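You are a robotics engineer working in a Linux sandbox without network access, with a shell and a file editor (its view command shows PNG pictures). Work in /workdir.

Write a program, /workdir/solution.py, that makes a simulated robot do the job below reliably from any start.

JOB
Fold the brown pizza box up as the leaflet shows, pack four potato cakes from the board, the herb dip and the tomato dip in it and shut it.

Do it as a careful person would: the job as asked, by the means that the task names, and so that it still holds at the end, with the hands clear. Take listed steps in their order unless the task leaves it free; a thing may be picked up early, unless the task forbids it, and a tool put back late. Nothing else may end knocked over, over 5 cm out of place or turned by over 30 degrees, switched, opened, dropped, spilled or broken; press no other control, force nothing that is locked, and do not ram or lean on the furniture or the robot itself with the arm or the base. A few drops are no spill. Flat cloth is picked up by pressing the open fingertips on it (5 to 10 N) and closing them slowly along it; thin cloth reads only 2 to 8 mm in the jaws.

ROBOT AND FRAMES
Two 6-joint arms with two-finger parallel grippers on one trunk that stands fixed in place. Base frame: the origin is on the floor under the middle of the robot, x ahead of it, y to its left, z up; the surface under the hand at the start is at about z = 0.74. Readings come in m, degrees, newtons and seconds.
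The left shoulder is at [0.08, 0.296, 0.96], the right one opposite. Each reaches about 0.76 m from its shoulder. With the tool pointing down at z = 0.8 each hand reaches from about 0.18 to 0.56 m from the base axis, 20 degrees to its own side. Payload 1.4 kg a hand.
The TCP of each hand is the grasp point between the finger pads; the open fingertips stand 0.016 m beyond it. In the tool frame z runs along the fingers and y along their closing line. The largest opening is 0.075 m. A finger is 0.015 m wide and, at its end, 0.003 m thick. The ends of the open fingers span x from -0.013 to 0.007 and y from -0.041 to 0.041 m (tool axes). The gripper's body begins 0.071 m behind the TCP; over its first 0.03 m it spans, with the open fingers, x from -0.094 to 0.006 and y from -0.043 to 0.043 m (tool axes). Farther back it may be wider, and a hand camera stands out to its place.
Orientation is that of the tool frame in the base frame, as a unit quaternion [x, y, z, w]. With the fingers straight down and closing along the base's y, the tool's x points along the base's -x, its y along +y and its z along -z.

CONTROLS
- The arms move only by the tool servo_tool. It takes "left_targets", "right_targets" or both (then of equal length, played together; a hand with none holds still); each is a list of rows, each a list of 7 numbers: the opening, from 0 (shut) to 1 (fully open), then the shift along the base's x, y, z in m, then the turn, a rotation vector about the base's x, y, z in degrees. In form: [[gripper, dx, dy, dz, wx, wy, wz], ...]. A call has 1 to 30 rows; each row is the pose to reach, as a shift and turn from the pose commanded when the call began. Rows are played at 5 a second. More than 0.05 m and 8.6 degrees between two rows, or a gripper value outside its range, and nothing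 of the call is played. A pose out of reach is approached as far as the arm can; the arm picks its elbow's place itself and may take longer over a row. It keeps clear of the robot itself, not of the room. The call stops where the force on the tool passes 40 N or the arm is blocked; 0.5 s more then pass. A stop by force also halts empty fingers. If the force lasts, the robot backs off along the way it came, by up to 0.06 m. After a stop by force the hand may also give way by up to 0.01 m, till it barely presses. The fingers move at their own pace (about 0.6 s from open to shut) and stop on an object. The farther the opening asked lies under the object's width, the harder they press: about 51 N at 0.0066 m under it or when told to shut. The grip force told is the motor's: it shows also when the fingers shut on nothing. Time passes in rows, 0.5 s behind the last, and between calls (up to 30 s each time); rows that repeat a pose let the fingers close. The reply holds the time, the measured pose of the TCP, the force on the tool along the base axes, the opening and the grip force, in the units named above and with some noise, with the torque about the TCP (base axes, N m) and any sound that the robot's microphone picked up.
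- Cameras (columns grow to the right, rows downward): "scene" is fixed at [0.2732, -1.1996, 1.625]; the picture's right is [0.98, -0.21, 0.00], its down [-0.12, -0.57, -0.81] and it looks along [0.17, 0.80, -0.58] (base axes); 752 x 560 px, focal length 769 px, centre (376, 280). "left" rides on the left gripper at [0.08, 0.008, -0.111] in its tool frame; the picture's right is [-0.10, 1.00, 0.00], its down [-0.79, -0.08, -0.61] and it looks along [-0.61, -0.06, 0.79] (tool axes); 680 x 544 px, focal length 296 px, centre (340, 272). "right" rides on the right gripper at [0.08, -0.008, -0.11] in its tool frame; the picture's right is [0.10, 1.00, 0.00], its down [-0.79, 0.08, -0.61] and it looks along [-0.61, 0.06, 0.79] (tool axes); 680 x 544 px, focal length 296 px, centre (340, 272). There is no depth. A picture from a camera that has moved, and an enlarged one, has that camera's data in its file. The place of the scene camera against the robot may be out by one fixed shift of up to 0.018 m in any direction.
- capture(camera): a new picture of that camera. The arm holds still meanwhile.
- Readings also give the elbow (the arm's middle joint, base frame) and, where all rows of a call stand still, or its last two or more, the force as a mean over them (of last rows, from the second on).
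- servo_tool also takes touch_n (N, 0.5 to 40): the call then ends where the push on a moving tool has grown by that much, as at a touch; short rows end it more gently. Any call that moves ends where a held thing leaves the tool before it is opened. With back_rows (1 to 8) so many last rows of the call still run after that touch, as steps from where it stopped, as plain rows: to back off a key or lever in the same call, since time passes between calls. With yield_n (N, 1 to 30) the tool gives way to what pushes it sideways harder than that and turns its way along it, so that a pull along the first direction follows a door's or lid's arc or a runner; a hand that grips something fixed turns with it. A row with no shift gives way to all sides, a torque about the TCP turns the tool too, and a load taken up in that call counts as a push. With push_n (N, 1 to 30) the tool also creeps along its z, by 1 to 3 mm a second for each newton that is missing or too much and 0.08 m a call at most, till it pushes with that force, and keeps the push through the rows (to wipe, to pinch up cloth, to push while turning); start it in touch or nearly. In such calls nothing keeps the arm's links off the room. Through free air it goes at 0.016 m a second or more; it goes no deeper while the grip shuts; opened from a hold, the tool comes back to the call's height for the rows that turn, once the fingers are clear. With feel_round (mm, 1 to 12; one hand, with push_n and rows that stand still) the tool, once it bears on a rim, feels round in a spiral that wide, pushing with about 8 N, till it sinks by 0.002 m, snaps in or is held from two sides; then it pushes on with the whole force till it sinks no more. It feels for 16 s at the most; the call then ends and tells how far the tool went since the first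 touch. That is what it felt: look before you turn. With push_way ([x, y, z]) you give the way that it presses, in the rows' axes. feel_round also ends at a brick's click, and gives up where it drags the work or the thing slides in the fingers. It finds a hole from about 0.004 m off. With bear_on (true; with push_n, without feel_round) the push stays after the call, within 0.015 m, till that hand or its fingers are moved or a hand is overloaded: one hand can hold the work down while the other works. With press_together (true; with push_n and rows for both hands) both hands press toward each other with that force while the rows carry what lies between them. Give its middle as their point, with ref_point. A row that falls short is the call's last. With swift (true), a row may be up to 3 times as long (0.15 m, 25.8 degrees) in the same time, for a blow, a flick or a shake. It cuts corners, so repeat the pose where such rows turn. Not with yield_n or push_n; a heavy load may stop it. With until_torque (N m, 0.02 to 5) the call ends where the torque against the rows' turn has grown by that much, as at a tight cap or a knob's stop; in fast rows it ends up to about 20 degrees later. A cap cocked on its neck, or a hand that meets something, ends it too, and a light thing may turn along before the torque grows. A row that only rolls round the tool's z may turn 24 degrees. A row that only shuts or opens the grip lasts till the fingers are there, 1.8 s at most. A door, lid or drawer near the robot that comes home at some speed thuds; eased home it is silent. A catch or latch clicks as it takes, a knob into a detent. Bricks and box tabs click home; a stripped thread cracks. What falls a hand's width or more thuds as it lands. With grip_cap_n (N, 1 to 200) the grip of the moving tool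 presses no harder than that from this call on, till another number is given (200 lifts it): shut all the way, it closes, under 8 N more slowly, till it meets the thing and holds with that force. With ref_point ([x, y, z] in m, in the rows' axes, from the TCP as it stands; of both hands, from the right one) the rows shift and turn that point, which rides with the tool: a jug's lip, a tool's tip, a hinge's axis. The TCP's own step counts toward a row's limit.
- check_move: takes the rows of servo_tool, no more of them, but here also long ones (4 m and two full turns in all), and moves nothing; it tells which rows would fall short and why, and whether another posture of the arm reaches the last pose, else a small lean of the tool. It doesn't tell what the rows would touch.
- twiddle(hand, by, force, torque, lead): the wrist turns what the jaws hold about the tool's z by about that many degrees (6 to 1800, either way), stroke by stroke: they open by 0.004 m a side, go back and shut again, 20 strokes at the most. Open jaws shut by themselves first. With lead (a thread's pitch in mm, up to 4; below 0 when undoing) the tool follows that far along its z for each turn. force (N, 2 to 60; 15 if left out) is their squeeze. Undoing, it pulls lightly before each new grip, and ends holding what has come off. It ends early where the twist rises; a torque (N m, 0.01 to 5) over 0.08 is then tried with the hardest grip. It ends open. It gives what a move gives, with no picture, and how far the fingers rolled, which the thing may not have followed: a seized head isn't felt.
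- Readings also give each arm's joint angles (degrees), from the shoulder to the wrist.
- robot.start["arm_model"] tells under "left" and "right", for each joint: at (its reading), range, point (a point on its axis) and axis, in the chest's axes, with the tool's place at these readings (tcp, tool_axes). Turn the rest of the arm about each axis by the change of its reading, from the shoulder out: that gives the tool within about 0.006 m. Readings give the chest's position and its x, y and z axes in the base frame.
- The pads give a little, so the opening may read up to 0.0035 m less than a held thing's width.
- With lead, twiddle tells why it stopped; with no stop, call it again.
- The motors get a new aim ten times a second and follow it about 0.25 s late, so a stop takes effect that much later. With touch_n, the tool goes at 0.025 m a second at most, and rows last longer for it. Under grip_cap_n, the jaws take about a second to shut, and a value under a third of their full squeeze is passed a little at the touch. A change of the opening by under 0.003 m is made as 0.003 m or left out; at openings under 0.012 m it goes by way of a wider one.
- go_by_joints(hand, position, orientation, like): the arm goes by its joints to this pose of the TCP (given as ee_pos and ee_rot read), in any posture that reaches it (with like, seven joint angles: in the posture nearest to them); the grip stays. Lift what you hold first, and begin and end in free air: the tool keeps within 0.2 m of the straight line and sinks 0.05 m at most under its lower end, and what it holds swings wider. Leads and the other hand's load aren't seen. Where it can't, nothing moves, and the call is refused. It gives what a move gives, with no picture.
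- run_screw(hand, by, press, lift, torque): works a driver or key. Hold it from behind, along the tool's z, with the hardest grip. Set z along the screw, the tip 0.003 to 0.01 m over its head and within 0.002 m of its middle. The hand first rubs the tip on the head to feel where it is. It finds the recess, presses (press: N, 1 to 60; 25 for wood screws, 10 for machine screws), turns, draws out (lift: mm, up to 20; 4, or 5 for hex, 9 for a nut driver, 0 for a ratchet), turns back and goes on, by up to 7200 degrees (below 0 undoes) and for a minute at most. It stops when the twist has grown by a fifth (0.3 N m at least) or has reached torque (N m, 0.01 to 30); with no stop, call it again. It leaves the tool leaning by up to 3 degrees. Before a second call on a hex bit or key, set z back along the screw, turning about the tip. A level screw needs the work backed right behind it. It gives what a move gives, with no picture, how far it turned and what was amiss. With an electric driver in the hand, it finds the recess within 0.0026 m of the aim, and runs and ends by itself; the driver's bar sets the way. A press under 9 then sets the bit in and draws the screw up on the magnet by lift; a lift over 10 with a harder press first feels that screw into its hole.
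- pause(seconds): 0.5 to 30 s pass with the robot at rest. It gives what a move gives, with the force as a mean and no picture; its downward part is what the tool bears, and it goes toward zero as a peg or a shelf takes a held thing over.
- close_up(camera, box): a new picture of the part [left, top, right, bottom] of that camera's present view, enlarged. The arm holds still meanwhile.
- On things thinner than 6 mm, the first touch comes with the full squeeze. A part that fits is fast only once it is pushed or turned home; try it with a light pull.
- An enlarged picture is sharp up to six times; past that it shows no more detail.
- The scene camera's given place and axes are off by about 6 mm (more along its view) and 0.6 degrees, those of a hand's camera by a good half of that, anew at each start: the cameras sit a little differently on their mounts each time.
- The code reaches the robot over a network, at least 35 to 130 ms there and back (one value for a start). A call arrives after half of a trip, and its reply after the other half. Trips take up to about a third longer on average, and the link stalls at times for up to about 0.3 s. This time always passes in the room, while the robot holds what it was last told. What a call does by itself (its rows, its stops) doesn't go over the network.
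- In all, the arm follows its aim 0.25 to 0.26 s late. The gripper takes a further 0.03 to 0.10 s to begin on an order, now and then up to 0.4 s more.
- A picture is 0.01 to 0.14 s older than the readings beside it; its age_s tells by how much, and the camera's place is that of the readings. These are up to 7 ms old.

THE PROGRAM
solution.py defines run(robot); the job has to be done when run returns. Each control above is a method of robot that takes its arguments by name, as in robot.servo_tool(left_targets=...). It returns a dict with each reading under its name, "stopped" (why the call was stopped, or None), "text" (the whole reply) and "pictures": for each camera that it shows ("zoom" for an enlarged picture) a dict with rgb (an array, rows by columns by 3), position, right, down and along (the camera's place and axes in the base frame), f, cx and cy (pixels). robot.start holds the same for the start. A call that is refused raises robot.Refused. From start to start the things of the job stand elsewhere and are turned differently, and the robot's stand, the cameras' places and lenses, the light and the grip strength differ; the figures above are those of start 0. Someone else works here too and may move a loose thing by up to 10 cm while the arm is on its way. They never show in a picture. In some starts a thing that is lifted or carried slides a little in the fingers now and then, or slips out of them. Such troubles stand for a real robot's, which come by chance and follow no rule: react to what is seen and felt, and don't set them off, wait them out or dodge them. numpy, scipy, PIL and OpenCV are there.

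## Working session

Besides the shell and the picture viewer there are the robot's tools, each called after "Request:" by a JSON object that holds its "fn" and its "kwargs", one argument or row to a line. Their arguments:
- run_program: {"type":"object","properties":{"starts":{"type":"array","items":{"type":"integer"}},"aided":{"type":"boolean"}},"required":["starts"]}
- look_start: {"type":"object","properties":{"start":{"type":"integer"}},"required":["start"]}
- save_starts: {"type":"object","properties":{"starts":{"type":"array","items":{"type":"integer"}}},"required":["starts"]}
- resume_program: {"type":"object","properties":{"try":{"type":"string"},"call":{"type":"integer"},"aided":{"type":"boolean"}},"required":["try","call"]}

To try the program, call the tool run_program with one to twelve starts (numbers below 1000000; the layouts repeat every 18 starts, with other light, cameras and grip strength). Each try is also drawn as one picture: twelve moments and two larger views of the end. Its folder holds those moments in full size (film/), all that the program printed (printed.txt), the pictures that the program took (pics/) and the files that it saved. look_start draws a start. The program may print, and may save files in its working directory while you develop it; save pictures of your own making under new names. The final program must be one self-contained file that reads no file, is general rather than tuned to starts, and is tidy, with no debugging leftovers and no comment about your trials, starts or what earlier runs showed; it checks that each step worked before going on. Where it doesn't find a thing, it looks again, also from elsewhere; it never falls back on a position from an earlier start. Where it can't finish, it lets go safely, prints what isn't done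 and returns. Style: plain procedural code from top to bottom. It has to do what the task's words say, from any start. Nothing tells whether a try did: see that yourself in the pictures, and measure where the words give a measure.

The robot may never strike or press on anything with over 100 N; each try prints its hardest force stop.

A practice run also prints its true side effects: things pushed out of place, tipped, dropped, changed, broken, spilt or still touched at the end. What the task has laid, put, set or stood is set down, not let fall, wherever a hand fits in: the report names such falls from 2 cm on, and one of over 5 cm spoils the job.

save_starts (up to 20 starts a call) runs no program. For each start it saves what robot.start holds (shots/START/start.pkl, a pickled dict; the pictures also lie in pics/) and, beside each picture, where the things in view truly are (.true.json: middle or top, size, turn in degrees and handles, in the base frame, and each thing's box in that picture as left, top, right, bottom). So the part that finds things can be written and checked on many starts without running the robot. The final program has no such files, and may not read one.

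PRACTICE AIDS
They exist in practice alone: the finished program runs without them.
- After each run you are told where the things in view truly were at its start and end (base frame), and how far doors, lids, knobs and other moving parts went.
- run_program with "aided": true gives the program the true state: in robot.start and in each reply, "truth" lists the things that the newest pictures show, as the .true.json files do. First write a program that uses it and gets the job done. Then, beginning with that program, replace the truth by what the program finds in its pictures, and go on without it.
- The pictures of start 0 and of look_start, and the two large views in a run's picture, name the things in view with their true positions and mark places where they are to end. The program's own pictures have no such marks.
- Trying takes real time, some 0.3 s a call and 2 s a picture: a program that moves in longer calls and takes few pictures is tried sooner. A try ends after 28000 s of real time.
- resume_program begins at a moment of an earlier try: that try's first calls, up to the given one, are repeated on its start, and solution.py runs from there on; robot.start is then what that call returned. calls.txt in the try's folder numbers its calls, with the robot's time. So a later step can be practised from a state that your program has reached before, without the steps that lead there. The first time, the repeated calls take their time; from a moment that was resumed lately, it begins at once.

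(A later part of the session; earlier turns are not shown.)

```bash
cd /workdir && ls && wc -l core.py see.py look.py fold.py front.py lid.py pack.py dev.py && cat mk.sh pr.sh && cat core.py
```

```text
L.pkl
LAY.pkl
core.py
dev.py
e1.py
e2.py
e3.py
e4.py
e5.py
fold.py
front.py
last.sh
lid.py
look.py
mk.sh
offc.py
old
pack.py
pics
pr.sh
runs
see.py
sheet.py
shots
solution.py
start0
t10.py
t11.py
t12.py
t13.py
t14.py
t15.py
t4.py
t5.py
t5b.py
t9.py
tools.py
v
  286 core.py
  345 see.py
  100 look.py
  230 fold.py
  136 front.py
   61 lid.py
    0 pack.py
   62 dev.py
 1220 total
#!/bin/bash
# mk.sh driver.py [state.pkl]
cat core.py see.py look.py fold.py front.py lid.py pack.py dev.py "$1" > solution.py
if [ -n "$2" ]; then python -c "
import zlib,base64;print('BLOB=%r'%base64.b64encode(zlib.compress(open('$2','rb').read())).decode())" >> solution.py; fi
cat >> solution.py <<'Y'
_run=run
def run(robot):
    robot=Spy(robot)
    if 'BLOB' in globals(): restore(robot,BLOB)
    try: _run(robot)
    except Failed as e: print('FAILED',e)
Y
#!/bin/bash
# pr.sh [from] [to]
grep -v '^ *File\|^    [a-z~^]' $(./last.sh)/printed.txt | cut -c1-170 | sed -n "${1:-1},${2:-200}p"
import re
from contextlib import suppress
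import numpy as np
import cv2
from types import SimpleNamespace as Bag
from scipy.ndimage import map_coordinates
from scipy.optimize import least_squares
from scipy.spatial.transform import Rotation as Rot

HANDS = ('left', 'right')
UP = np.array([0, 0, 1.])
USED = [0, 1, 3, 4, 5, 6]
FRICTION = np.array([.35, 1.2, .9, .75, .75, .75])
STIFFNESS = np.radians([80, 80, 80, 10, 10, 10])
SAG = np.array([0, 0, 0, 5.7, 6.9, 0])
DROOP = np.array([0, 0, 0, 4.3, 3.1, 3.1])
TABLE = .74
W = Bag()


class Failed(Exception):
    """The job cannot be finished."""


class Hitch(Failed):
    """A move was refused or cut short; the step may be tried again."""


def unit(v):
    v = np.asarray(v, float)
    return v / np.linalg.norm(v)


def rot(axis, deg):
    x, y, z = unit(axis)
    K = np.array([[0, -z, y], [z, 0, -x], [-y, x, 0]])
    return np.eye(3) + np.sin(np.radians(deg)) * K + (1 - np.cos(np.radians(deg))) * K @ K


def rotvec(R):
    return Rot.from_matrix(R).as_rotvec()


def lean(towards, deg):
    return unit(towards) * np.sin(np.radians(deg)) - UP * np.cos(np.radians(deg))


def tool(z, y):
    z = unit(z)
    y = unit(y - z * (y @ z))
    return np.column_stack([np.cross(y, z), y, z])


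def tip(opening=0, finger=0, back=0):
    return np.array([0, finger * opening * .0375, .016 - back])


def weight_levers(p, R, axes, points):
    return (axes * np.cross(p + R @ [-.04, 0, -.09] - points, -UP)).sum(1)


def forward(model, q, droop=True):
    """Tool position and axes, joint axes and points on them, at these joint readings."""
    if droop and model.droop.any():
        q = q + model.droop * weight_levers(*forward(model, q, False))
    R, t, axes, points = np.eye(3), np.zeros(3), [], []
    for axis, point, angle in zip(model.axes, model.points, q - model.zero):
        axes.append(R @ axis)
        points.append(R @ point + t)
        Q = rot(axis, angle)
        t, R = t + R @ (point - Q @ point), R @ Q
    return R @ model.tcp + t, R @ model.tool, np.array(axes), np.array(points)


def inverse(model, p, R, q, steps=40, slack=0):
    for _ in range(steps):
        p0, R0, axes, points = forward(model, q)
        e = np.r_[p - p0, .2 * rotvec(R @ R0.T)]
        if np.abs(e).max() < 2e-5:
            break
        J = np.vstack([np.cross(axes, p0 - points).T, .2 * axes.T])
        dq = np.degrees(np.linalg.solve(J.T @ J + 1e-5 * np.eye(6), J.T @ e))
        q = np.clip(q + dq * min(1, 25 / np.abs(dq).max()), model.limits[:, 0] - slack, model.limits[:, 1] + slack)
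    return q, np.linalg.norm(e)


def corrected(model, errors):
    """The arm as it truly is, given the errors of its six joints' zeros and the shift and tilt of its foot."""
    Q, foot = Rot.from_rotvec([*errors[9:11], 0]).as_matrix(), np.r_[model.points[0, :2], TABLE]
    points = (np.vstack([model.points, model.tcp]) - foot) @ Q.T + foot + errors[6:9]
    return Bag(zero=model.zero - errors[:6], axes=model.axes @ Q.T, points=points[:6], tcp=points[6], tool=Q @ model.tool, limits=model.limits, droop=DROOP)


def read_pose(h):
    return np.array(W.reply[h + '_ee_pos']), Rot.from_quat(W.reply[h + '_ee_rot']).as_matrix()


def read_joints(h):
    return inverse(W.arm[h].told, *read_pose(h), np.array(W.reply[h + '_joint angles'])[USED], slack=10)[0]


def true_pose(h):
    return forward(W.arm[h].true, read_joints(h))[:2]


def fingertip(h, finger=0):
    p, R = true_pose(h)
    return p + R @ tip(width(h) / .075, finger)


def width(h):
    return W.reply[h + '_gripper_width']


def force(h):
    return np.array(W.reply[h + '_wrist_force'])


def adopt(h):
    """Plan on from where the arm really is."""
    a = W.arm[h]
    a.q, a.slip, a.trim, a.push = read_joints(h), np.zeros(6), np.zeros(6), np.zeros(3)
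    a.p, a.R = true_pose(h)


def regain(h):
    """After a stop the commanded pose is only roughly known; in free air, command a known one."""
    a = W.arm[h]
    if a.lost:
        joints = list(W.reply[h + '_joint angles'])
        W.reply = W.robot.go_by_joints(hand=h, position=a.sent[0].tolist(), orientation=Rot.from_matrix(a.sent[1]).as_quat().tolist(), like=joints)
        a.lost = False


def set_up(robot):
    W.robot, W.reply, W.arm, W.clicks = robot, robot.start, {}, 0
    for h in HANDS:
        m, chest = robot.start['arm_model'][h], np.array([0, 0, .96])
        told = Bag(zero=np.array(m['at'])[USED], points=np.array(m['point'])[USED] + chest, axes=np.array([unit(m['axis'][j]) for j in USED]),
                   limits=np.array(m['range'])[USED], tcp=np.array(m['tcp']) + chest, tool=Rot.from_matrix(np.array(m['tool_axes']).T).as_matrix(), droop=np.zeros(6))
        W.arm[h] = Bag(told=told, true=told, foot=told.points[0], mount=np.zeros(6), g=min(1, width(h) / .075), sent=read_pose(h), lost=False)
        adopt(h)
        (p, R), (camera_p, camera_R) = read_pose(h), picture_pose(robot.start['pictures'][h])
        W.arm[h].camera_p, W.arm[h].camera_R = R.T @ (camera_p - p), R.T @ camera_R


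def way(at=None, R=None, g=None, push=None, lever=0, ref=None, n=1, step=.025, turn=5):
    return Bag(at=at, R=R, g=g, push=push, lever=lever, ref=tip() if ref is None else ref, n=n, step=step, turn=turn)


def between(p0, R0, p1, R1, n):
    w = rotvec(R1 @ R0.T)
    return [(p0 + (p1 - p0) * k / n, Rot.from_rotvec(w * k / n).as_matrix() @ R0) for k in range(1, n + 1)]


def row_count(p0, R0, p1, R1, step, turn):
    return int(np.ceil(max(np.linalg.norm(p1 - p0) / step, np.degrees(np.linalg.norm(rotvec(R1 @ R0.T))) / turn, 1e-9)))


def plan(h, ways):
    a = W.arm[h]
    p, R, g, push, q, rows = a.p, a.R, a.g, a.push, a.q, []
    for w in ways:
        start = p + R @ w.ref
        goal, R1 = start if w.at is None else np.asarray(w.at, float), R if w.R is None else w.R
        push1 = push if w.push is None else np.asarray(w.push, float)
        g = g if w.g is None else w.g
        n = max(w.n, row_count(start, R, goal, R1, w.step, w.turn))
        for k, (point, Rk) in enumerate(between(start, R, goal, R1, n), 1):
            p = point - Rk @ w.ref
            q, miss = inverse(a.true, p, Rk, q)
            rows.append(Bag(p=p, R=Rk, q=q, g=g, push=push + (push1 - push) * k / n, point=point + w.lever, miss=miss))
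        R, push = R1, push1
    return rows


def command(h, row):
    a = W.arm[h]
    a.slip = np.clip(a.slip + (row.q - a.q) / (.08 + .08 * np.linalg.norm(row.push)), -1, 1)
    a.q, a.p, a.R, a.g, a.push = row.q, row.p, row.R, row.g, row.push
    p, R, axes, points = forward(a.true, row.q, False)
    load = (axes * np.cross(row.point - points, row.push)).sum(1) / STIFFNESS
    sag = SAG * weight_levers(p, R, axes, points) + [0, .1, .1, 0, 0, 0]
    return forward(a.told, np.clip(row.q + a.trim + a.slip * FRICTION - sag + load, a.told.limits[:, 0] + .2, a.told.limits[:, 1] - .2))[:2]


def play(plans, holding=False, **options):
    """Send the planned rows, once the robot has confirmed that it can follow them."""
    last, rows, origin = {h: W.arm[h].sent for h in plans}, {h: [] for h in plans}, []
    for k in range(max(map(len, plans.values()))):
        goals = {h: command(h, v[min(k, len(v) - 1)]) for h, v in plans.items()}
        parts = max(row_count(*last[h], *goals[h], .048, 8.3) for h in plans)
        for h in plans:
            rows[h] += [(*pose, W.arm[h].g) for pose in between(*last[h], *goals[h], parts)]
        origin += [k] * parts
        last = goals
    done = 0
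    while done < len(origin):
        targets = {h: np.array([[g, *(p - W.arm[h].sent[0]), *np.degrees(rotvec(R @ W.arm[h].sent[1].T))] for p, R, g in v[done:done + 30]])
                   for h, v in rows.items()}
        count = min(np.argmax(np.r_[np.linalg.norm(t[:, 4:], axis=1), 180] > 150) for t in targets.values())
        targets = {h + '_targets': t[:count].tolist() for h, t in targets.items()}
        verdict = W.robot.check_move(**targets)['text']
        if 'short' in verdict:
            for h in plans:
                adopt(h)
            raise Hitch(verdict)
        W.reply = W.robot.servo_tool(**targets, **options)
        for h, v in rows.items():
            W.arm[h].sent = v[done + count - 1][:2]
        W.clicks += 'click' in W.reply['text']
        trace()  #DEV
        if W.reply['stopped'] or 'out of reach' in W.reply['text']:
            for h in HANDS:
                adopt(h)
                W.arm[h].sent, W.arm[h].lost = read_pose(h), True
            row = re.search(r'stopped in row (\d+).*left the tool', W.reply['text'])
            if row and not holding:
                k = origin[min(done + int(row[1]), len(origin) - 1)]
                return play({h: v[min(k, len(v) - 1):] for h, v in plans.items()}, **options)
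            raise Hitch(W.reply['stopped'] or 'a move fell short')
        done += count


def go(left=None, right=None, **options):
    plans = {h: plan(h, w if isinstance(w, list) else [w]) for h, w in zip(HANDS, (left, right)) if w is not None}
    for h, v in plans.items():
        if max(r.miss for r in v) > .004:
            raise Hitch(f'a move is out of the {h} hand\'s reach')
    play(plans, **options)


def move(h, *ways, **options):
    go(**{h: list(ways)}, **options)


def trim(h, gain=1):
    """Lean the command against whatever keeps the arm off its planned pose; a gain of 0 takes that back."""
    a, q = W.arm[h], read_joints(h)
    a.trim, a.q = a.trim + gain * (a.q - q) if gain else np.zeros(6), q


def solve(h, point, R, ref=None):
    """Joint angles that put the tool's point ref at point, and how far they miss."""
    p = point - R @ (tip() if ref is None else ref)
    a = W.arm[h]
    bearing = np.degrees(np.arctan2(p[1] - a.foot[1], p[0] - a.foot[0]))
    seed = np.array([bearing, 50, 70, 40, 90, 0.])
    R0 = forward(a.told, seed)[1]
    x = R0.T @ R[:, 0]
    seed[5] = np.clip(np.degrees(np.arctan2(x[1], x[0])), -110, 110)
    return inverse(a.true, p, R, seed, 80)


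def easier(h, point, R):
    """R or R rolled by half a turn, whichever leaves the wrist more room."""
    options = [R, R @ np.diag([-1., -1, 1])]
    cost = [miss * 1e4 + abs(q[5]) for q, miss in (solve(h, point, o) for o in options)]
    return options[int(np.argmin(cost))]


def room(h, point, R, ref=None):
    """Degrees left to the nearest joint limit at this pose; negative where it is out of reach."""
    q, miss = solve(h, point, R, ref)
    limits = W.arm[h].told.limits
    return -miss * 500 if miss > .0005 else min((q - limits[:, 0]).min(), (limits[:, 1] - q).min())


def travel_rows(h, point, R, g=None, ref=None):
    a = W.arm[h]
    goal, miss = solve(h, point, R, ref)
    if miss > .002:
        raise Hitch(f'the {h} hand cannot reach {np.round(point, 3)}')
    start = a.q
    n = int(np.abs(goal - start).max() / 6) + 1
    rows = []
    for k in range(1, n + 1):
        q = start + (goal - start) * k / n
        p, Rk = forward(a.true, q)[:2]
        rows.append(Bag(p=p, R=Rk, q=q, g=a.g if g is None else g, push=np.zeros(3), point=p, miss=0))
    return rows + rows[-1:] * 2


def travel(h, point, R, g=None, ref=None):
    regain(h)
    play({h: travel_rows(h, point, R, g, ref)})
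```

```bash
cd /workdir && cat look.py fold.py
```

```text
# ---------------------------------------------------------------- looking round

DOWN = tool(-UP, np.array([0, 1., 0]))
PARKED = {'left': np.array([.3, .36, .94]), 'right': np.array([.24, -.55, .94])}
# Fingertip x, y, z, then the bearing that the fingers lean towards, their lean and the hand's roll.
SURVEY = {
    'left': [(.42, .15, .86, -90, 20, 0), (.34, -.05, .86, -45, 40, -45), (.3, -.12, .88, -90, 40, 45), (.38, -.15, .88, 0, 40, -45),
             (.34, -.05, .86, 0, 40, -135), (.42, -.08, .88, -90, 20, -135), (.34, 0, .87, -135, 40, -90), (.36, .1, .88, 0, 0, -70),
             (.47, .1, .88, -20, 10, 0), (.42, .12, .86, -45, 40, -45)],
    'right': [(.38, -.5, .86, 90, 20, -45), (.38, -.5, .88, 45, 40, 45), (.4, -.4, .86, -45, 30, 90), (.3, -.15, .9, -45, 40, 135), (.4, -.2, .87, 0, 0, 70),
              (.38, -.35, .86, 180, 20, 0), (.4, -.3, .86, 0, 30, -45), (.32, -.08, .86, 0, 0, -45), (.38, -.2, .87, 90, 35, -90)]}


def posture(bearing, tilt, roll):
    return rot(np.cross(rot(UP, bearing)[:, 0], UP), tilt) @ rot(UP, roll) @ DOWN


def heading(v):
    return np.degrees(np.arctan2(v[1], v[0]))


def wrap(angle):
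    return (angle + 180) % 360 - 180


def on_box(x, y, z=0):
    return W.box.c + W.box.B @ [x, y, z]


def upright(h, point, roll=0, easy=.44):
    """The hand rolled so far from the arm's own direction, and upright unless it has to lean forward to reach the point."""
    offset = (point - W.arm[h].foot)[:2]
    return posture(heading(offset), np.clip((np.linalg.norm(offset) - easy) / .0035, 0, 38), heading(offset) + roll)


def rise(h, height):
    """Lift the hand till both fingertips are this far above the table."""
    a = W.arm[h]
    lowest = min((a.p + a.R @ tip(a.g, finger))[2] for finger in (-1, 1))
    if lowest < TABLE + height - .005:
        move(h, way(a.p + a.R @ tip() + UP * (TABLE + height - lowest), push=0 * UP))


def park(h):
    if np.linalg.norm(W.arm[h].p - PARKED[h]) > .05:
        rise(h, .1)
        travel(h, PARKED[h], posture(0, 0, -50 if h == 'right' else 0), 0)


def look_down(h, over, facing, height=.13):
    """A view from about above this point, the camera facing that way."""
    foot = W.arm[h].foot * [1, 1, 0]
    offset = (over + facing * .08 - foot) * [1, 1, 0]
    point = foot + unit(offset) * np.clip(np.linalg.norm(offset), .22, .52) + UP * (TABLE + height)
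    rise(h, .08)
    travel(h, point, upright(h, point, np.clip(wrap(heading(facing) - heading(offset)), -108, 108), .42), 0)
    return develop(take_view(h))


def observe(y=0, worked=(), h='right', far=False):
    """Look at the box from two sides, about this far along it, and update its pose and the worked creases' angles."""
    for distance, turn, height in ((.04, 9, .13), (.15, 39, .15), (.15, 39, .13), (.2, 60, .18))[far:]:
        way_on = 1 if y > .1 or h == 'left' else -1
        stations = [(on_box(0, y - .12 * way_on), W.box.B[:, 1] * way_on), (on_box(.14, y), -W.box.B[:, 0])]
        stations.sort(key=lambda station: station[1] @ W.arm[h].R[:, 0])
        found = fit_box([look_down(h, *station, height) for station in stations], W.box, worked, distance, turn)
        sure = len(found.hits) > max(60, .62 * len(found.tried))
        sure &= all(sum(found.hits == i) + 4 >= .35 * sum(found.tried == i) for i in map(NAMES.index, worked))
        W.box = new_box(*found.box.c[:2], found.box.yaw, {**W.box.angle, **{name: found.box.angle[name] for name in worked if sure}})
        seen(found, worked)  #DEV
        if sure:
            return
    raise Failed('the box is not seen in the shape it should have')


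def survey():
    """Look at the flat blank from all round: this calibrates the arms and finds the blank, the table's edge and the food."""
    for attempt in range(3):
        views = []
        for h in HANDS:
            park(h)
        before = take_view('scene')
        for h in HANDS:
            for x, y, z, *turn in SURVEY[h]:
                travel(h, np.array([x, y, z]), posture(*turn), 0)
                views.append(take_view(h))
            park(h)
        after = take_view('scene')
        W.gain = {camera: table_colour([v for v in views + [after] if v.camera == camera]) for camera in (*HANDS, 'scene')}
        rough = search([develop(v) for v in views], new_box(.47, -.2, 180), .2, np.arange(-75, 76, 5))
        first, last = (search([develop(v)], rough, .14, np.arange(-30, 31, 2)) for v in (before, after))
        undisturbed = np.linalg.norm(first.c - last.c) < .009 and abs(first.yaw - last.yaw) < 3
        W.box = calibrate(views, rough) if undisturbed else None
        if W.box:
            W.edge = table_edge(views)
            W.food = merge_food([item for v in views for item in find_food(v, TABLE + .008)])
            return
    raise Failed('the flat box is not found')


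# ---------------------------------------------------------------- moving the box about

def reach_over(h, point, R, opening, ref=None, height=.085):
    a = W.arm[h]
    if np.linalg.norm(a.p - point) > .1 or a.R[:, 1] @ R[:, 1] < .8:
        rise(h, min(.1, point[2] + height - TABLE))
        travel(h, point + UP * height, R, opening / .075, ref)


def let_go():
    for h in HANDS[::-1] * 3:
        if W.arm[h].p[2] < TABLE + .11:
            with suppress(Hitch):
                trim(h, 0)
                move(h, way(g=min(1, width(h) / .075 + .3), push=0 * UP, n=4))
                rise(h, .12)


def try_to(step, *args):
    """Carry out a step; after a hitch, free the hands so that it can be tried anew."""
    try:
        step(*args)
        return True
    except Hitch as hitch:
        print('HITCH', step.__name__, str(hitch)[:150])  #DEV
        let_go()
        return False


def radius(h, point):
    return np.linalg.norm((point - W.arm[h].foot)[:2])


def drag(start, end, press=8):
    """Press the shut fingertips on the card and draw it along."""
    h = min(HANDS, key=lambda h: max(radius(h, start), radius(h, end)) + .08 * (h == 'left'))
    park(HANDS[h == 'left'])
    R = upright(h, max(start, end, key=lambda p: radius(h, p)))
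    reach_over(h, start, R, 0)
    move(h, way(start + UP * .015, R, 0), way(n=1), way(start + UP * .003, n=2), way(push=-press * UP, n=3))
    landed = fingertip(h)
    move(h, way(end + UP * .003, push=-press * UP + .4 * press * unit(end - start), step=.012), way(n=2))
    end = end + (end - start - fingertip(h) + landed) * [1, 1, 0]
    move(h, way(end + UP * .003, n=2), way(n=2), way(push=0 * UP, n=3), way(end + UP * .08))
    if h == 'left':
        park(h)


def swing(goal):
    """Turn the flat blank by drawing one of its ends; it pivots about a point beyond its middle."""
    box, turn = W.box, wrap(goal.yaw - W.box.yaw)
    by_lid = turn * (goal.c[0] - box.c[0] - .03) > 0
    pivot, handles = (-.03, [(.115, .3), (.06, .372), (0, .372)]) if by_lid else (.21, [(.075, -.13), (0, -.13), (-.075, -.13)])
    centre = np.array([(on_box(0, pivot) - goal.B[:, 1] * pivot)[0], goal.c[1], TABLE])
    paths = [(on_box(*spot), centre + goal.B @ [*spot, 0]) for spot in handles]
    drag(*next((p for p in paths if min(p[0][0], p[1][0]) > max(W.edge + .015, .28)), paths[-1]))


def carry(goal):
    """Take the box by its near side and slide it to the goal."""
    h, grip = 'right', np.array([.0965 + .03 / np.tan(np.radians(W.box.angle['near side'])), .02, .03])
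    start, end = on_box(*grip), goal.c + goal.B @ grip
    R = easier(h, start, tool(-UP, W.box.B[:, 0]))
    reach_over(h, start, R, .05, height=.06)
    move(h, way(start + UP * .04, R, .6), way(start), way(n=1), way(g=0, n=6), grip_cap_n=35)
    move(h, way(start + UP * .004), way(end + UP * .004, goal.B @ W.box.B.T @ R, step=.015, turn=4), way(end, n=2))
    move(h, way(g=.5, n=3), way(end + UP * .05))


def place_box(x, y, along=0, slack=.015):
    goal = new_box(x, y, 181)
    for attempt in range(9):
        square = abs(wrap(goal.yaw - W.box.yaw)) < 4
        if square and np.linalg.norm(goal.c - W.box.c) < slack + .002 * attempt:
            return
        if W.box.angle['near side'] > 70:
            try_to(carry, goal)
        elif square:
            try_to(drag, on_box(0, .06), on_box(0, .06) + goal.c - W.box.c)
        else:
            try_to(swing, goal)
        W.box = new_box(*goal.c[:2], goal.yaw, W.box.angle) if square or W.box.angle['near side'] > 70 else W.box
        observe(along, far=not square)
    raise Failed('the box cannot be brought to its working place')


# ---------------------------------------------------------------- creasing flaps

# Where along its crease a flap is worked, its length, and the hand's tilt for lifting it and for folding it over.
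FLAPS = {'inner wall': (0, .0502, 48, 0), 'near side': (.04, .0511, 42, 33), 'far side': (.04, .0511, 55, 38),
         'near wing': (.25, .04, 42, 33), 'far wing': (.25, .04, 48, 38), 'flap': (0, .041, 48, 38)}


def hand_turn(out, roll, slant, tilt):
    """The hand astride a crease: closing across it, slanted along it, tilted about it with the fingers pointing out."""
    return rot(np.cross(out, UP), tilt) @ tool(-UP, roll * out) @ rot([0, 1, 0], -slant)


def best_roll(h, point, out, tilts):
    return max((1, -1), key=lambda roll: min(room(h, point, hand_turn(out, roll, 0, tilt)) for tilt in tilts))


def stance(name):
    """How the right hand stands to a flap, tilting no farther than the arm allows."""
    _, pivot, out, _ = PANELS[name]
    along, length, tilt, steep = FLAPS[name]
    crease, out = on_box(pivot[0], pivot[1] + along), W.box.B @ [*out, 0]
    roll = best_roll('right', crease, out, (0, 25))
    if name == 'flap':
        crease = crease + hand_turn(out, roll, 0, 0)[:, 0] * .04
    most = lambda wish, inside: next((t for t in range(wish, 20, -3) if room('right', crease - out * inside, hand_turn(out, roll, 0, t)) > 2), 20)
    radial = unit((crease - W.arm['right'].foot) * [1, 1, 0]) @ out
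    return Bag(crease=crease, out=out, roll=roll, length=length, angle=max(0, W.box.angle[name]), tilt=most(tilt, .012), steep=most(steep, .05),
               radial=radial, inward=-out * (1 - .3 * max(radial, 0)))


def lift_stroke(s, tilt, inside=.012, press=20):
    """One fingertip holds the card down inside the crease; the other catches the flap's edge, and the hand rocks back."""
    h, height = 'right', s.length * np.sin(np.radians(s.angle))

    def pose(tilt, w=None, **k):
        b = np.radians(max(tilt, 0))
        t = b + np.arcsin(min(1, (height + inside * np.sin(b)) / s.length))
        w = w or inside * np.cos(b) + s.length * np.cos(t - b)
        return way(s.crease + s.out * (shift - inside) + UP * .003, hand_turn(s.out, s.roll, 0, tilt), ref=tip(w / .075, -s.roll), **k)

    shift = .002 * s.radial
    opening = min(.075, inside + s.length * np.cos(np.radians(s.angle)) + .012)
    start = pose(-2.5, opening)
    reach_over(h, start.at, start.R, opening, start.ref)
    move(h, way(start.at + UP * .01, start.R, opening / .075, ref=start.ref), way(n=3), pose(-2.5, opening, n=2), way(push=-press * UP, n=5), way(n=1),
         pose(-2.5, g=0, push=-press * UP + 3 * s.inward, lever=s.out * opening / 2, n=3), way(n=3), grip_cap_n=12)
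    rp('close', h)  #DEV
    move(h, *[pose(b, push=-np.interp(b, (24, 42), (press, 13)) * UP + np.interp(b, (24, 42), (3, 1)) * s.inward) for b in np.arange(0, tilt + 1, 3)], way(n=1))
    rp('rot', h)  #DEV
    p, R = true_pose(h)
    shift = (p + R @ tip(width(h) / .075, -s.roll) - s.crease) @ s.out + inside - .002
    end = pose(-2.5, opening)
    move(h, pose(tilt, opening, g=opening / .075, push=-4 * UP, n=4), way(end.at + UP * .012, push=0 * UP, ref=end.ref, n=2), way(end.at + UP * .02, end.R, ref=end.ref))


def straddle(s, inside, angle):
    """Tilt and opening of a hand whose inner fingertip stands inside the crease while its outer finger holds the flap at this angle."""
    t = np.radians(angle)
    if angle < 90 + s.steep:
        b = np.radians(np.interp(angle, (55, 80 + s.steep), (3, s.steep)))
        return np.degrees(b), min(.075, (inside + s.length * np.cos(t)) * np.cos(b) + (s.length * np.sin(t) - .003) * np.sin(b) + .0015 * np.sin(t - b))
    b = np.radians(s.steep)
    r = np.interp(angle, (90 + s.steep, 170), (inside * np.sin(b) + .003 * np.cos(b), min(s.length - .009, inside - .01)))
    across, up = inside + r * np.cos(t) + .0015 * np.sin(t), r * np.sin(t) - .0015 * np.cos(t) - .003
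    return np.degrees(np.arctan2(up, across)), np.hypot(across, up)


def fold_over(s, inside, goal, press=15):
    """With one fingertip pressed on the card inside the crease, draw the raised flap over to the goal and let it spring back."""
    def pose(tilt, w, lift=0, drawn=0, **k):
        point = s.crease + s.out * (shift - inside - drawn) + UP * (.003 + .003 * np.sin(np.radians(tilt)) + lift)
        return way(point, hand_turn(s.out, s.roll, 0, tilt), w / .075, ref=tip(w / .075, -s.roll), **k)

    h, shift = 'right', .005 * s.radial
    start = pose(3, .075, .06)
    reach_over(h, start.at, start.R, .075, start.ref, .03)
    move(h, start, way(n=4), grip_cap_n=30)
    for attempt in range(3):
        move(h, pose(3, .075, .008), way(n=2), pose(3, .075, n=2), pose(3, .075, push=-press * UP, n=4), way(n=1))
        p, R = true_pose(h)
        landed = (s.crease - p - R @ tip(1, -s.roll)) @ s.out
        if abs(landed - inside) < .003 or attempt == 2:
            break
        move(h, pose(3, .075, push=0 * UP, n=3), pose(3, .075, .01))
        shift += landed - inside
    drawn = lambda a: np.interp(a, (90, 150), (0, .006))
    move(h, *[pose(*straddle(s, landed, a), drawn=drawn(a), push=-press * UP + np.interp(a, (s.angle, 110, 145, 170), (1.5, 4, 4, 2)) * s.inward)
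              for a in np.arange(goal, s.angle, -5)[::-1]], way(n=12))
    rp('over', h)  #DEV
    move(h, *[pose(*straddle(s, landed, a), drawn=drawn(goal), push=-np.interp(a, (90, goal), (8, press)) * UP) for a in np.arange(goal - 10, 85, -10)],
         pose(5, .075, drawn=drawn(goal), push=-5 * UP, n=2), pose(3, .075, .005, drawn(goal), push=0 * UP, n=2), pose(3, .075, .07, drawn(goal)))


def raise_flap(name, x, y, goal, least):
    """Work a flap, with the box at (x, y), till it stays at the goal angle by itself."""
    is_side, along, folds, smooth = 'side' in name, {'inner wall': -.19, 'flap': .37}.get(name, .25 * ('wing' in name)), 0, True
    for attempt in range(14):
        if W.box.angle[name] >= goal or folds >= 3 and W.box.angle[name] >= least:
            return
        place_box(x, y, along, .015 if smooth else .006)
        s = stance(name)
        if s.angle < (40 if is_side else 55):
            smooth = try_to(lift_stroke, s, 15 if name == 'flap' and s.angle > 35 else s.tilt)
            W.box.angle[name] += 15
        else:
            inside = min(.057 if is_side else .052, .066 - s.length * np.cos(np.radians(s.angle)))
            smooth = try_to(fold_over, s, inside, (158 if is_side else 168) if inside > .037 else 137)
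            W.box.angle[name], folds = goal, folds + 1
        observe(along, [name])
    if W.box.angle[name] < least:
        raise Failed(f'the {name} does not stay up')


def bend_ear(name, goal=166):
    """Pinch the ear from above, swing it far in about its crease and bring it back to square."""
    h, side, end = 'right', (1 if 'near' in name else -1), (1 if 'back' in name else -1)
    B, begin, hinge = W.box.B, np.clip(W.box.angle[name], 0, 90), on_box(side * .0965, end * .0985, .036)
    leaning = B[:, 0] * side * .043 * np.cos(np.radians(W.box.angle[PANELS[name][0]]))

    def pose(turn, roll, shift=0, **k):
        Q = rot(UP * side * end, turn)
        return way(hinge + Q @ B @ [0, end * .043, 0] + shift, Q @ tool(-UP, roll * B[:, 0]), turn=8, **k)

    roll = max((1, -1), key=lambda r: min(room(h, pose(a, r).at, pose(a, r).R) for a in (begin, goal / 2, goal)))
    start = pose(begin, roll, leaning)
    reach_over(h, start.at, start.R, .035, start.ref, .05)
    move(h, way(start.at + UP * .04, start.R, .45), start, way(n=2), way(g=.1, n=2), pose(begin, roll, g=0, n=3), way(n=2), grip_cap_n=35)
    lever = lambda a: on_box(side * .0965, 0) - pose(a, roll).at
    move(h, *[pose(a, roll, push=-3.5 * UP, lever=lever(a)) for a in [*np.arange(goal, begin, -7.5)[::-1], *[goal] * 6]])
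    rp('bent', h)  #DEV
    move(h, *[pose(a, roll, push=0 * UP) for a in np.linspace(goal, 90, 11)[1:]], way(g=.3, n=3), way(pose(90, roll).at + UP * .05))


def fold_ear(name, x, y):
    for attempt in range(3):
        place_box(x, y)
        try_to(bend_ear, name)
        W.box.angle[name] = 86
        observe(.11 if 'back' in name else -.11, [name])
        if W.box.angle[name] > 70:
            return
    raise Failed(f'the {name} does not stay in')
```

```bash
cd /workdir && cat front.py lid.py dev.py e4.py e2.py e1.py
```

```text
# ---------------------------------------------------------------- the front wall

FRONT = ['front wall', 'wall top', 'inner wall']
# Stages of the roll: the front wall's angle, the inner wall's angle to it, how far out on it the fingertip bears, the hand's tilt and the jaws' spare width.
ROLL = [(64, 30, .035, 50, .03), (78, 40, .032, 52, .025), (82, 60, .037, 52, .01), (84, 72, .037, 44, .006), (85, 84, .033, 36, .005), (85, 96, .032, 28, .004),
        (86, 108, .032, 20, .004), (87, 120, .035, 12, .004), (88, 132, .039, 6, .004), (89, 146, .04, 2, .003), (90, 160, .039, 0, .002)]


def hold_down(h, spot, press):
    R = easier(h, spot, hand_turn(W.box.B[:, 1] * (1 if h == 'left' else -1), 1, 0, 22))
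    reach_over(h, spot, R, .002, height=.1)
    move(h, way(spot + UP * .015, R, 0), way(n=1), way(spot + UP * .003, n=2), way(push=-press * UP, n=4))


def front_pose(point, tilt, w=0, push=(0, 0)):
    """The left hand with its inner fingertip at this point (outward, up) from the front crease."""
    out = -W.box.B[:, 1]
    roll = max((1, -1), key=lambda r: hand_turn(out, r, 0, 0)[:, 0] @ W.box.B[:, 0])
    return way(on_box(.055, -.1015 - point[0], HALF + point[1]), hand_turn(out, roll, 22, -tilt), w / .075, push[0] * out + push[1] * UP, ref=tip(w / .075, -roll), step=.012)


def along_and_off(angle):
    """Directions (outward, up) along a panel that is raised so far, and away from its outer face."""
    a = np.radians(angle)
    return np.array([np.cos(a), np.sin(a)]), np.array([np.sin(a), -np.cos(a)])


def roll_pose(wall, curl, reach, tilt, spare, gap=0, press=0):
    """The left hand with its inner fingertip on the inner wall, or a gap off it, and the outer one behind the front wall."""
    (front, behind), (top, _), (inner, off) = map(along_and_off, wall + np.array([0, np.interp(curl, (0, 125, 180), (0, 22, 60)), curl]))
    point = .051 * front + .0069 * top + reach * inner + off * (HALF + .003 * max(0, np.cos(np.radians(tilt - wall - curl))))
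    w = np.clip((HALF - point @ behind) / np.sin(np.radians(wall + tilt)) + spare, 0, .068)
    return front_pose(point + gap * off, tilt, w, press * (inner * .7 * (115 < curl < 150) - off))


def scoop_front():
    """While the right hand holds the box down, the left lifts the front wall by the inner wall, then gets under it and stands it up."""
    def pose(angle, press):
        along, off = along_and_off(angle)
        return front_pose(.04 * along + .004 * off, 45, push=-press * off)

    start, curl = front_pose((.122, .01), 42), W.box.angle['wall top'] + W.box.angle['inner wall']
    hold_down('right', on_box(.035, .025), 15)
    reach_over('left', start.at, start.R, 0, start.ref, .08)
    move('left', start, way(n=2), front_pose((.09, .012), 42, push=(-1, .5)), grip_cap_n=40)
    if W.box.angle['front wall'] < 15:
        for wall in (12, 25, 38, 50):
            move('left', roll_pose(wall, max(48, curl + 18), .025, 45, -.1, press=3.5), way(n=1))
            rp(f'lift{wall} e{sq((W.box.B.T@(true_pose("left")[0]-W.arm["left"].p)*1000).round().astype(int))}', 'left')  #DEV
            trim('left', .6)
        trim('left', 0)
        move('left', roll_pose(25, curl, .03, 45, -.1), front_pose((.1, .03), 42), front_pose((.085, .006), 42))
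    move('left', front_pose((.065, .005), 43, push=(-.5, 0)), way(n=1), front_pose((.04, .006), 45, push=(-1, 0)), way(n=1))
    rp('under', 'left')  #DEV
    if (fingertip('left') - on_box(0, -.1015)) @ W.box.B[:, 1] < -.049:
        raise Hitch('the fingers did not get under the front wall')
    for angle in (30, 50, 68, 80, 87, 87):
        move('left', pose(angle, 4), way(n=1))
        rp(f'scoop{angle} e{sq((W.box.B.T@(true_pose("left")[0]-W.arm["left"].p)*1000).round().astype(int))}', 'left')  #DEV
        trim('left', .6)
    trim('left', 0)
    move('left', pose(65, 1), pose(45, 0), front_pose((.06, .03), 45), front_pose((.085, .05), 45), front_pose((.11, .11), 45))


def roll_front():
    """The left hand rolls the inner wall over the ears and pinches it to the front wall; the right holds the box, then presses the rim."""
    wall, curl = W.box.angle['front wall'], min(100, W.box.angle['wall top'] + W.box.angle['inner wall'])
    stages = [(w, round(max(c, curl + 4)), *rest) for w, c, *rest in ROLL if w > min(wall, 80)]
    start = roll_pose(wall, curl, .036, 50, .04, .018)
    hold_down('right', on_box(.035, .025), 15)
    reach_over('left', start.at, start.R, start.g * .075, start.ref, .06)
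    move('left', start, way(n=2), grip_cap_n=40)
    for stage in stages:
        move('left', roll_pose(*stage, press=np.clip(1.5 + (stage[1] - curl) / 14, 0, 6)), way(n=1))
        if stage[1]>100: rp(f'roll{stage[:2]} e{sq((W.box.B.T@(true_pose("left")[0]-W.arm["left"].p)*1000).round().astype(int))}', 'left')  #DEV
        if stage[1] < 150:
            trim('left', .6)
    trim('left', 0)
    move('left', front_pose((-.003, .021), 0, 0, (0, -3)), way(n=16), grip_cap_n=35)
    rp('pinch', 'left')  #DEV
    if not .005 < width('left') < .02:
        raise Hitch('the inner wall is caught')
    press_rim(-.07)


def press_rim(x):
    h, spot, inward = 'right', on_box(x, -.0945, .058), W.box.B[:, 1]
    R = max((tool(lean(-inward, 15), roll * W.box.B[:, 0]) for roll in (1, -1)), key=lambda R: R[:, 0] @ inward)
    move(h, way(push=0 * UP, n=3), way(W.arm[h].p + UP * .07))
    travel(h, spot + inward * .05 + UP * .03, R, 0)
    move(h, way(spot + UP * .015), way(n=2), way(spot, n=2), way(push=-5 * UP, n=2))
    move(h, way(push=-15 * UP, n=3))
    move('left', way(n=4), grip_cap_n=9)
    clicks = W.clicks
    for press, draw in ((24, 5), (30, 9), (32, 13), (33, 17), (35, 20)):
        go([way(push=-draw * UP, n=3), way(n=3)], [way(push=-press * UP, n=3), way(n=3)])
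        rp(f'press{press}', h)  #DEV
        rp(f'press{press}', 'left')  #DEV
        if W.clicks > clicks:
            break
    move(h, way(push=0 * UP, n=3), way(spot + UP * .02), way(spot + inward * .05 + UP * .05))


def clear_hands():
    trim('left', 0)
    move('left', way(g=1, push=0 * UP, n=6))
    park('left')
    rise('right', .1)


def raise_front(x, y):
    for attempt in range(4):
        place_box(x, y, -.1)
        try_to(scoop_front)
        park('left')
        W.box.angle['front wall'] = 45
        observe(-.13, FRONT[::2])
        if W.box.angle['front wall'] > 33:
            return
    raise Failed('the front wall does not stay up')


def latch_front(x, y):
    for attempt in range(4):
        place_box(x, y, -.1, .01)
        clicks = W.clicks
        try_to(roll_front)
        clear_hands()
        W.box.angle.update(zip(FRONT, (90, 90, 90) if W.clicks > clicks else (50, 25, 70)))
        observe(-.1, FRONT[:1] if W.clicks > clicks else FRONT)
        if W.box.angle['front wall'] > 82 and W.box.angle['inner wall'] > 80:
            W.box.angle.update({name: 89 for name in NAMES[1:10]})
            return
    raise Failed('the front wall does not click home')


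# ---------------------------------------------------------------- the lid

LID = ['back wall', 'lid']


def pull_lid():
    """Pinch the lid's near wing and draw the lid up, far enough for its end to stay off the table."""
    def pose(wall, lid, **k):
        a, t = np.radians([wall, wall + lid])
        point = on_box(.092, .1015 + .0535 * np.cos(a) + .075 * np.cos(t) - .02 * np.sin(t), HALF + .0535 * np.sin(a) + .075 * np.sin(t) + .02 * np.cos(t))
        return way(point, rot(across, (wall + lid) * .65 - 15) @ R, **k)

    h, across = 'right', W.box.B[:, 0]
    R = easier(h, on_box(.092, .23, .02), tool(-UP, across))
    start = pose(*(W.box.angle[name] for name in LID))
    reach_over(h, start.at, start.R, .04, height=.08)
    move(h, way(start.at + UP * .04, start.R, .5), start, way(n=1), way(g=0, n=6), grip_cap_n=30)
    rp('pinch', h)  #DEV
    move(h, *[pose(a, min(a * .5, 8 + a * .22), push=rot(across, a) @ UP * np.interp(a, (0, 17, 60), (0, 2, 3.5))) for a in np.linspace(W.box.angle['back wall'], 42, 10)], way(n=3))
    rp('pulled', h)  #DEV
    move(h, *[pose(a, a * .2, push=0 * UP) for a in np.linspace(42, 21, 4)], way(g=.5, n=3), way(pose(21, 0).at + UP * .12))


def behind_lid(y, z, tilt, ahead=0, down=0):
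    """The right hand's shut fingertips at this place of the box's middle plane, pointing to its front and pushing ahead and down."""
    back = W.box.B[:, 1]
    roll = max((1, -1), key=lambda r: hand_turn(-back, r, 0, 0)[:, 0] @ W.box.B[:, 0])
    return way(on_box(0, y, z), rot(back, 25) @ hand_turn(-back, roll, 0, tilt), 0, -ahead * back - down * UP, step=.012)


def sweep(*path):
    move('right', *[behind_lid(*stage) for stage in path], way(n=1))
    rp('sweep', 'right')  #DEV


def lift_lid():
    """While the left hand holds the box down, the right gets under the lid and creases the back wall upright."""
    hold_down('left', on_box(0, 0), 10)
    if W.box.angle['back wall'] < 20:
        pull_lid()
    start = behind_lid(.42, .16, 20)
    rise('right', .22)
    travel('right', start.at + UP * .04, start.R, 0)
    sweep((.42, .05, 35), (.38, .02, 50), (.32, .025, 55))
    sweep((.27, .09, 55, 1), (.17, .09, 55, 2), (.12, .09, 55, 3), (.1, .09, 55, 3))
    sweep((.2, .1, 55), (.34, .1, 45))
    move('left', way(push=0 * UP, n=3), way(on_box(0, -.03, .11)))


def raise_lid(x, y):
    for attempt in range(3):
        if W.box.angle['back wall'] < 20:
            place_box(x, y, .1, .008)
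        try_to(lift_lid)
        W.box.angle.update(zip(LID, (50, 10)))
        observe(0, LID, 'left')
        if W.box.angle['back wall'] > 35:
            return
    raise Failed('the back wall does not stay up')
np.set_printoptions(precision=3,suppress=True,linewidth=200)
import pickle,os
TR={};HIDE=[];LOUD=[0];GAUGE=[np.eye(3),np.zeros(3)];NV=[0]
def trace():
    r=W.reply;note(r)
    extra=[l for l in r['text'].split('\n') if not any(k in l.split(':')[0] for k in('clock','_ee_','_force','mean force','_torque','_width','_joint angles','_elbow','joints allow','chest','stops so far'))]
    if extra: print(f"{r['clock']:.0f} EXTRA",[e[:160] for e in extra])
def note(r):
    for t in r.get('truth') or []: TR[t['name'].replace('brown pizza box ','')]=t
    W.last_truth=r.get('truth') or []
def sq(a): return ','.join(map(str,a))
def short(n): return ''.join(w[0] for w in n.split())
TN=lambda n:{'flap':'lid flap'}.get(n,n.replace('near','right').replace('far','left'))
def tbox():
    b=TR.get('brown pizza box')
    if not b: return W.box.c,W.box.B
    return GAUGE[0]@[*b['centre'][:2],.74]+GAUGE[1],GAUGE[0]@rot(UP,b['yaw'])
def gauge():
    GAUGE[:]=np.eye(3),np.zeros(3);c,B=tbox();Q=W.box.B@B.T;GAUGE[:]=Q,W.box.c-Q@c
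def angles():
    b=TR.get('brown pizza box')
    if not b: return ''
    return (f"TILT{b['tilt']:.0f} " if b['tilt']>1 else '')+' '.join(f"{short(t['name'][16:])}={t['now']:.0f}" for t in sorted(W.last_truth,key=lambda t:t['name']) if abs(t.get('now',0))>2.5 and not any(k in t['name'] for k in HIDE))
def seen(f,worked):
    c,B=tbox();NV[0]=W.robot.n;save()
    print(f"{W.reply['clock']:.0f} see{NV[0]} @{sq((f.box.c[:2]*1000).round().astype(int))},{f.box.yaw:.0f} d{sq(((f.box.c-c)[:2]*1000).round().astype(int))},{heading(B.T@f.box.B[:,0]):.1f} {len(f.hits)}/{len(f.tried)}",*[f"{short(n)}={f.box.angle[n]:.0f}" for n in worked],'|',angles())
    ims=[]
    pickle.dump(([dict(camera=v.camera,rgb=cv2.imencode('.png',v.rgb)[1],free=np.packbits(v.free>.5),p=v.p,R=v.R,f=v.f,centre=v.centre) for v in f.views],f.box,W.gain,c,B,W.last_truth),open(f'vw{NV[0]}.pkl','wb'))
    for v,e in zip(f.views,f.edges):
        im=v.rgb.copy()
        for P in panel_corners(f.box):
            if ((P-v.p)@v.R[:,2]).min()>.02: cv2.polylines(im,[np.round((project(v,(P[::2]+P[1::2])/2)-.5)*16).astype(np.int32)],True,(0,0,255),1,cv2.LINE_AA,4)
        for u in e.pixel: cv2.circle(im,tuple(np.round((u-.5)*16).astype(int)),20,(255,0,0),-1,cv2.LINE_AA,4)
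        ims.append(im)
    cv2.imwrite(f'see{NV[0]}.jpg',np.hstack(ims)[...,::-1])
def zoom(P,size):
    if not hasattr(W,'scene0'): W.scene0=W.robot.capture(camera='scene')['pictures']['scene']
    p=W.scene0;d=np.asarray(P)-p['position'];z=d@p['along'];u,v=p['cx']+p['f']*(d@p['right'])/z,p['cy']+p['f']*(d@p['down'])/z
    w=size/2*p['f']/z;hh=w*560/752;u=np.clip(u,w,752-w);v=np.clip(v,hh,560-hh)
    note(W.robot.close_up(camera='scene',box=[int(u-w),int(v-hh),int(u+w),int(v+hh)]))
def rp(t,h,level=1):
    if level>LOUD[0]: return
    g=width(h)/.075;p,R=true_pose(h);c,B=tbox();f=lambda v:sq((B.T@(p+R@v-c)*1000).round(0).astype(int))
    print(f"{W.reply['clock']:.0f}   {t} {h[0]}",f(tip(g,-1)),f(tip(g,1)),'z',sq((B.T@R[:,2]*100).round(0).astype(int)),f"w{width(h)*1000:.0f} g{W.reply[h+'_finger_force']:.0f}",'F',sq((B.T@force(h)).round(0).astype(int)),angles())
class Spy:
    def __init__(s,r): s.r=r;s.n=0;s.start=r.start;s.Refused=r.Refused
    def __getattr__(s,k):
        def f(**a):
            s.n+=1;r=getattr(s.r,k)(**a)
            if k=='capture': note(r)
            return r
        return f
def save():
    d={k:v for k,v in vars(W).items() if k not in('robot','scene0')};d['reply']={k:v for k,v in W.reply.items() if k not in('pictures','arm_model')}
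    pickle.dump((d,GAUGE,TR,NV,W.robot.n),open(f'st{W.robot.n}.pkl','wb'))
def mark(name):
    save();print('MARK',name,W.robot.n,round(W.reply['clock']))
def restore(robot,blob):
    import base64,zlib
    d,g,tr,nv,n=pickle.loads(zlib.decompress(base64.b64decode(blob)));vars(W).update(d);GAUGE[:]=g;TR.update(tr);NV[:]=nv
    for a in W.arm.values(): a.lost=getattr(a,'lost',True)
    W.clicks=0;W.robot=robot;robot.n=n;W.reply=d.get('reply',robot.start)
def run(robot):
    LOUD[0]=1;HIDE.extend(['back ear'])
    food=min(f.at[1] for f in W.food);y=min(-.28,food-.305);x=max(.39,W.edge+.065)
    raise_front(x,y);mark('up')
    latch_front(x,min(-.2,food-.22));mark('latched')
def run(robot):
    LOUD[0]=0;HIDE.extend([])
    food=min(f.at[1] for f in W.food);y=min(-.28,food-.305);near=max(.405,W.edge+.1)
    HIDE.extend(['wall top','inner'])
    W.box.angle['far side']=9
    raise_flap('far side',.385,y,80.5,74)
    for name in('far front ear','far back ear'): fold_ear(name,.385,y)
    for name in('near front ear','near back ear'): fold_ear(name,near,y)
    mark('ears');HIDE[:]=['back ear'];LOUD[0]=1
    latch_front(max(.39,W.edge+.065),min(-.22,food-.26));mark('latched')
def run(robot):
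    set_up(robot);note(robot.start);survey();gauge();print(W.edge,[(f.kind,f.at[:2]) for f in W.food]);mark('cal')
    LOUD[0]=1
    observe()
    for spot,shift in (((.06,.372),(-.06,0)),((.08,-.2),(.05,0)),((0,.37),(-.06,0)),((.12,.31),(-.06,0)),((.123,-.13),(.03,-.03))):
        a=on_box(*spot);b0=W.box
        drag(a,np.r_[shift,0]);observe();print(spot,shift,'moved',(on_box(*spot)-a)[:2],'turned',W.box.yaw-b0.yaw)
```

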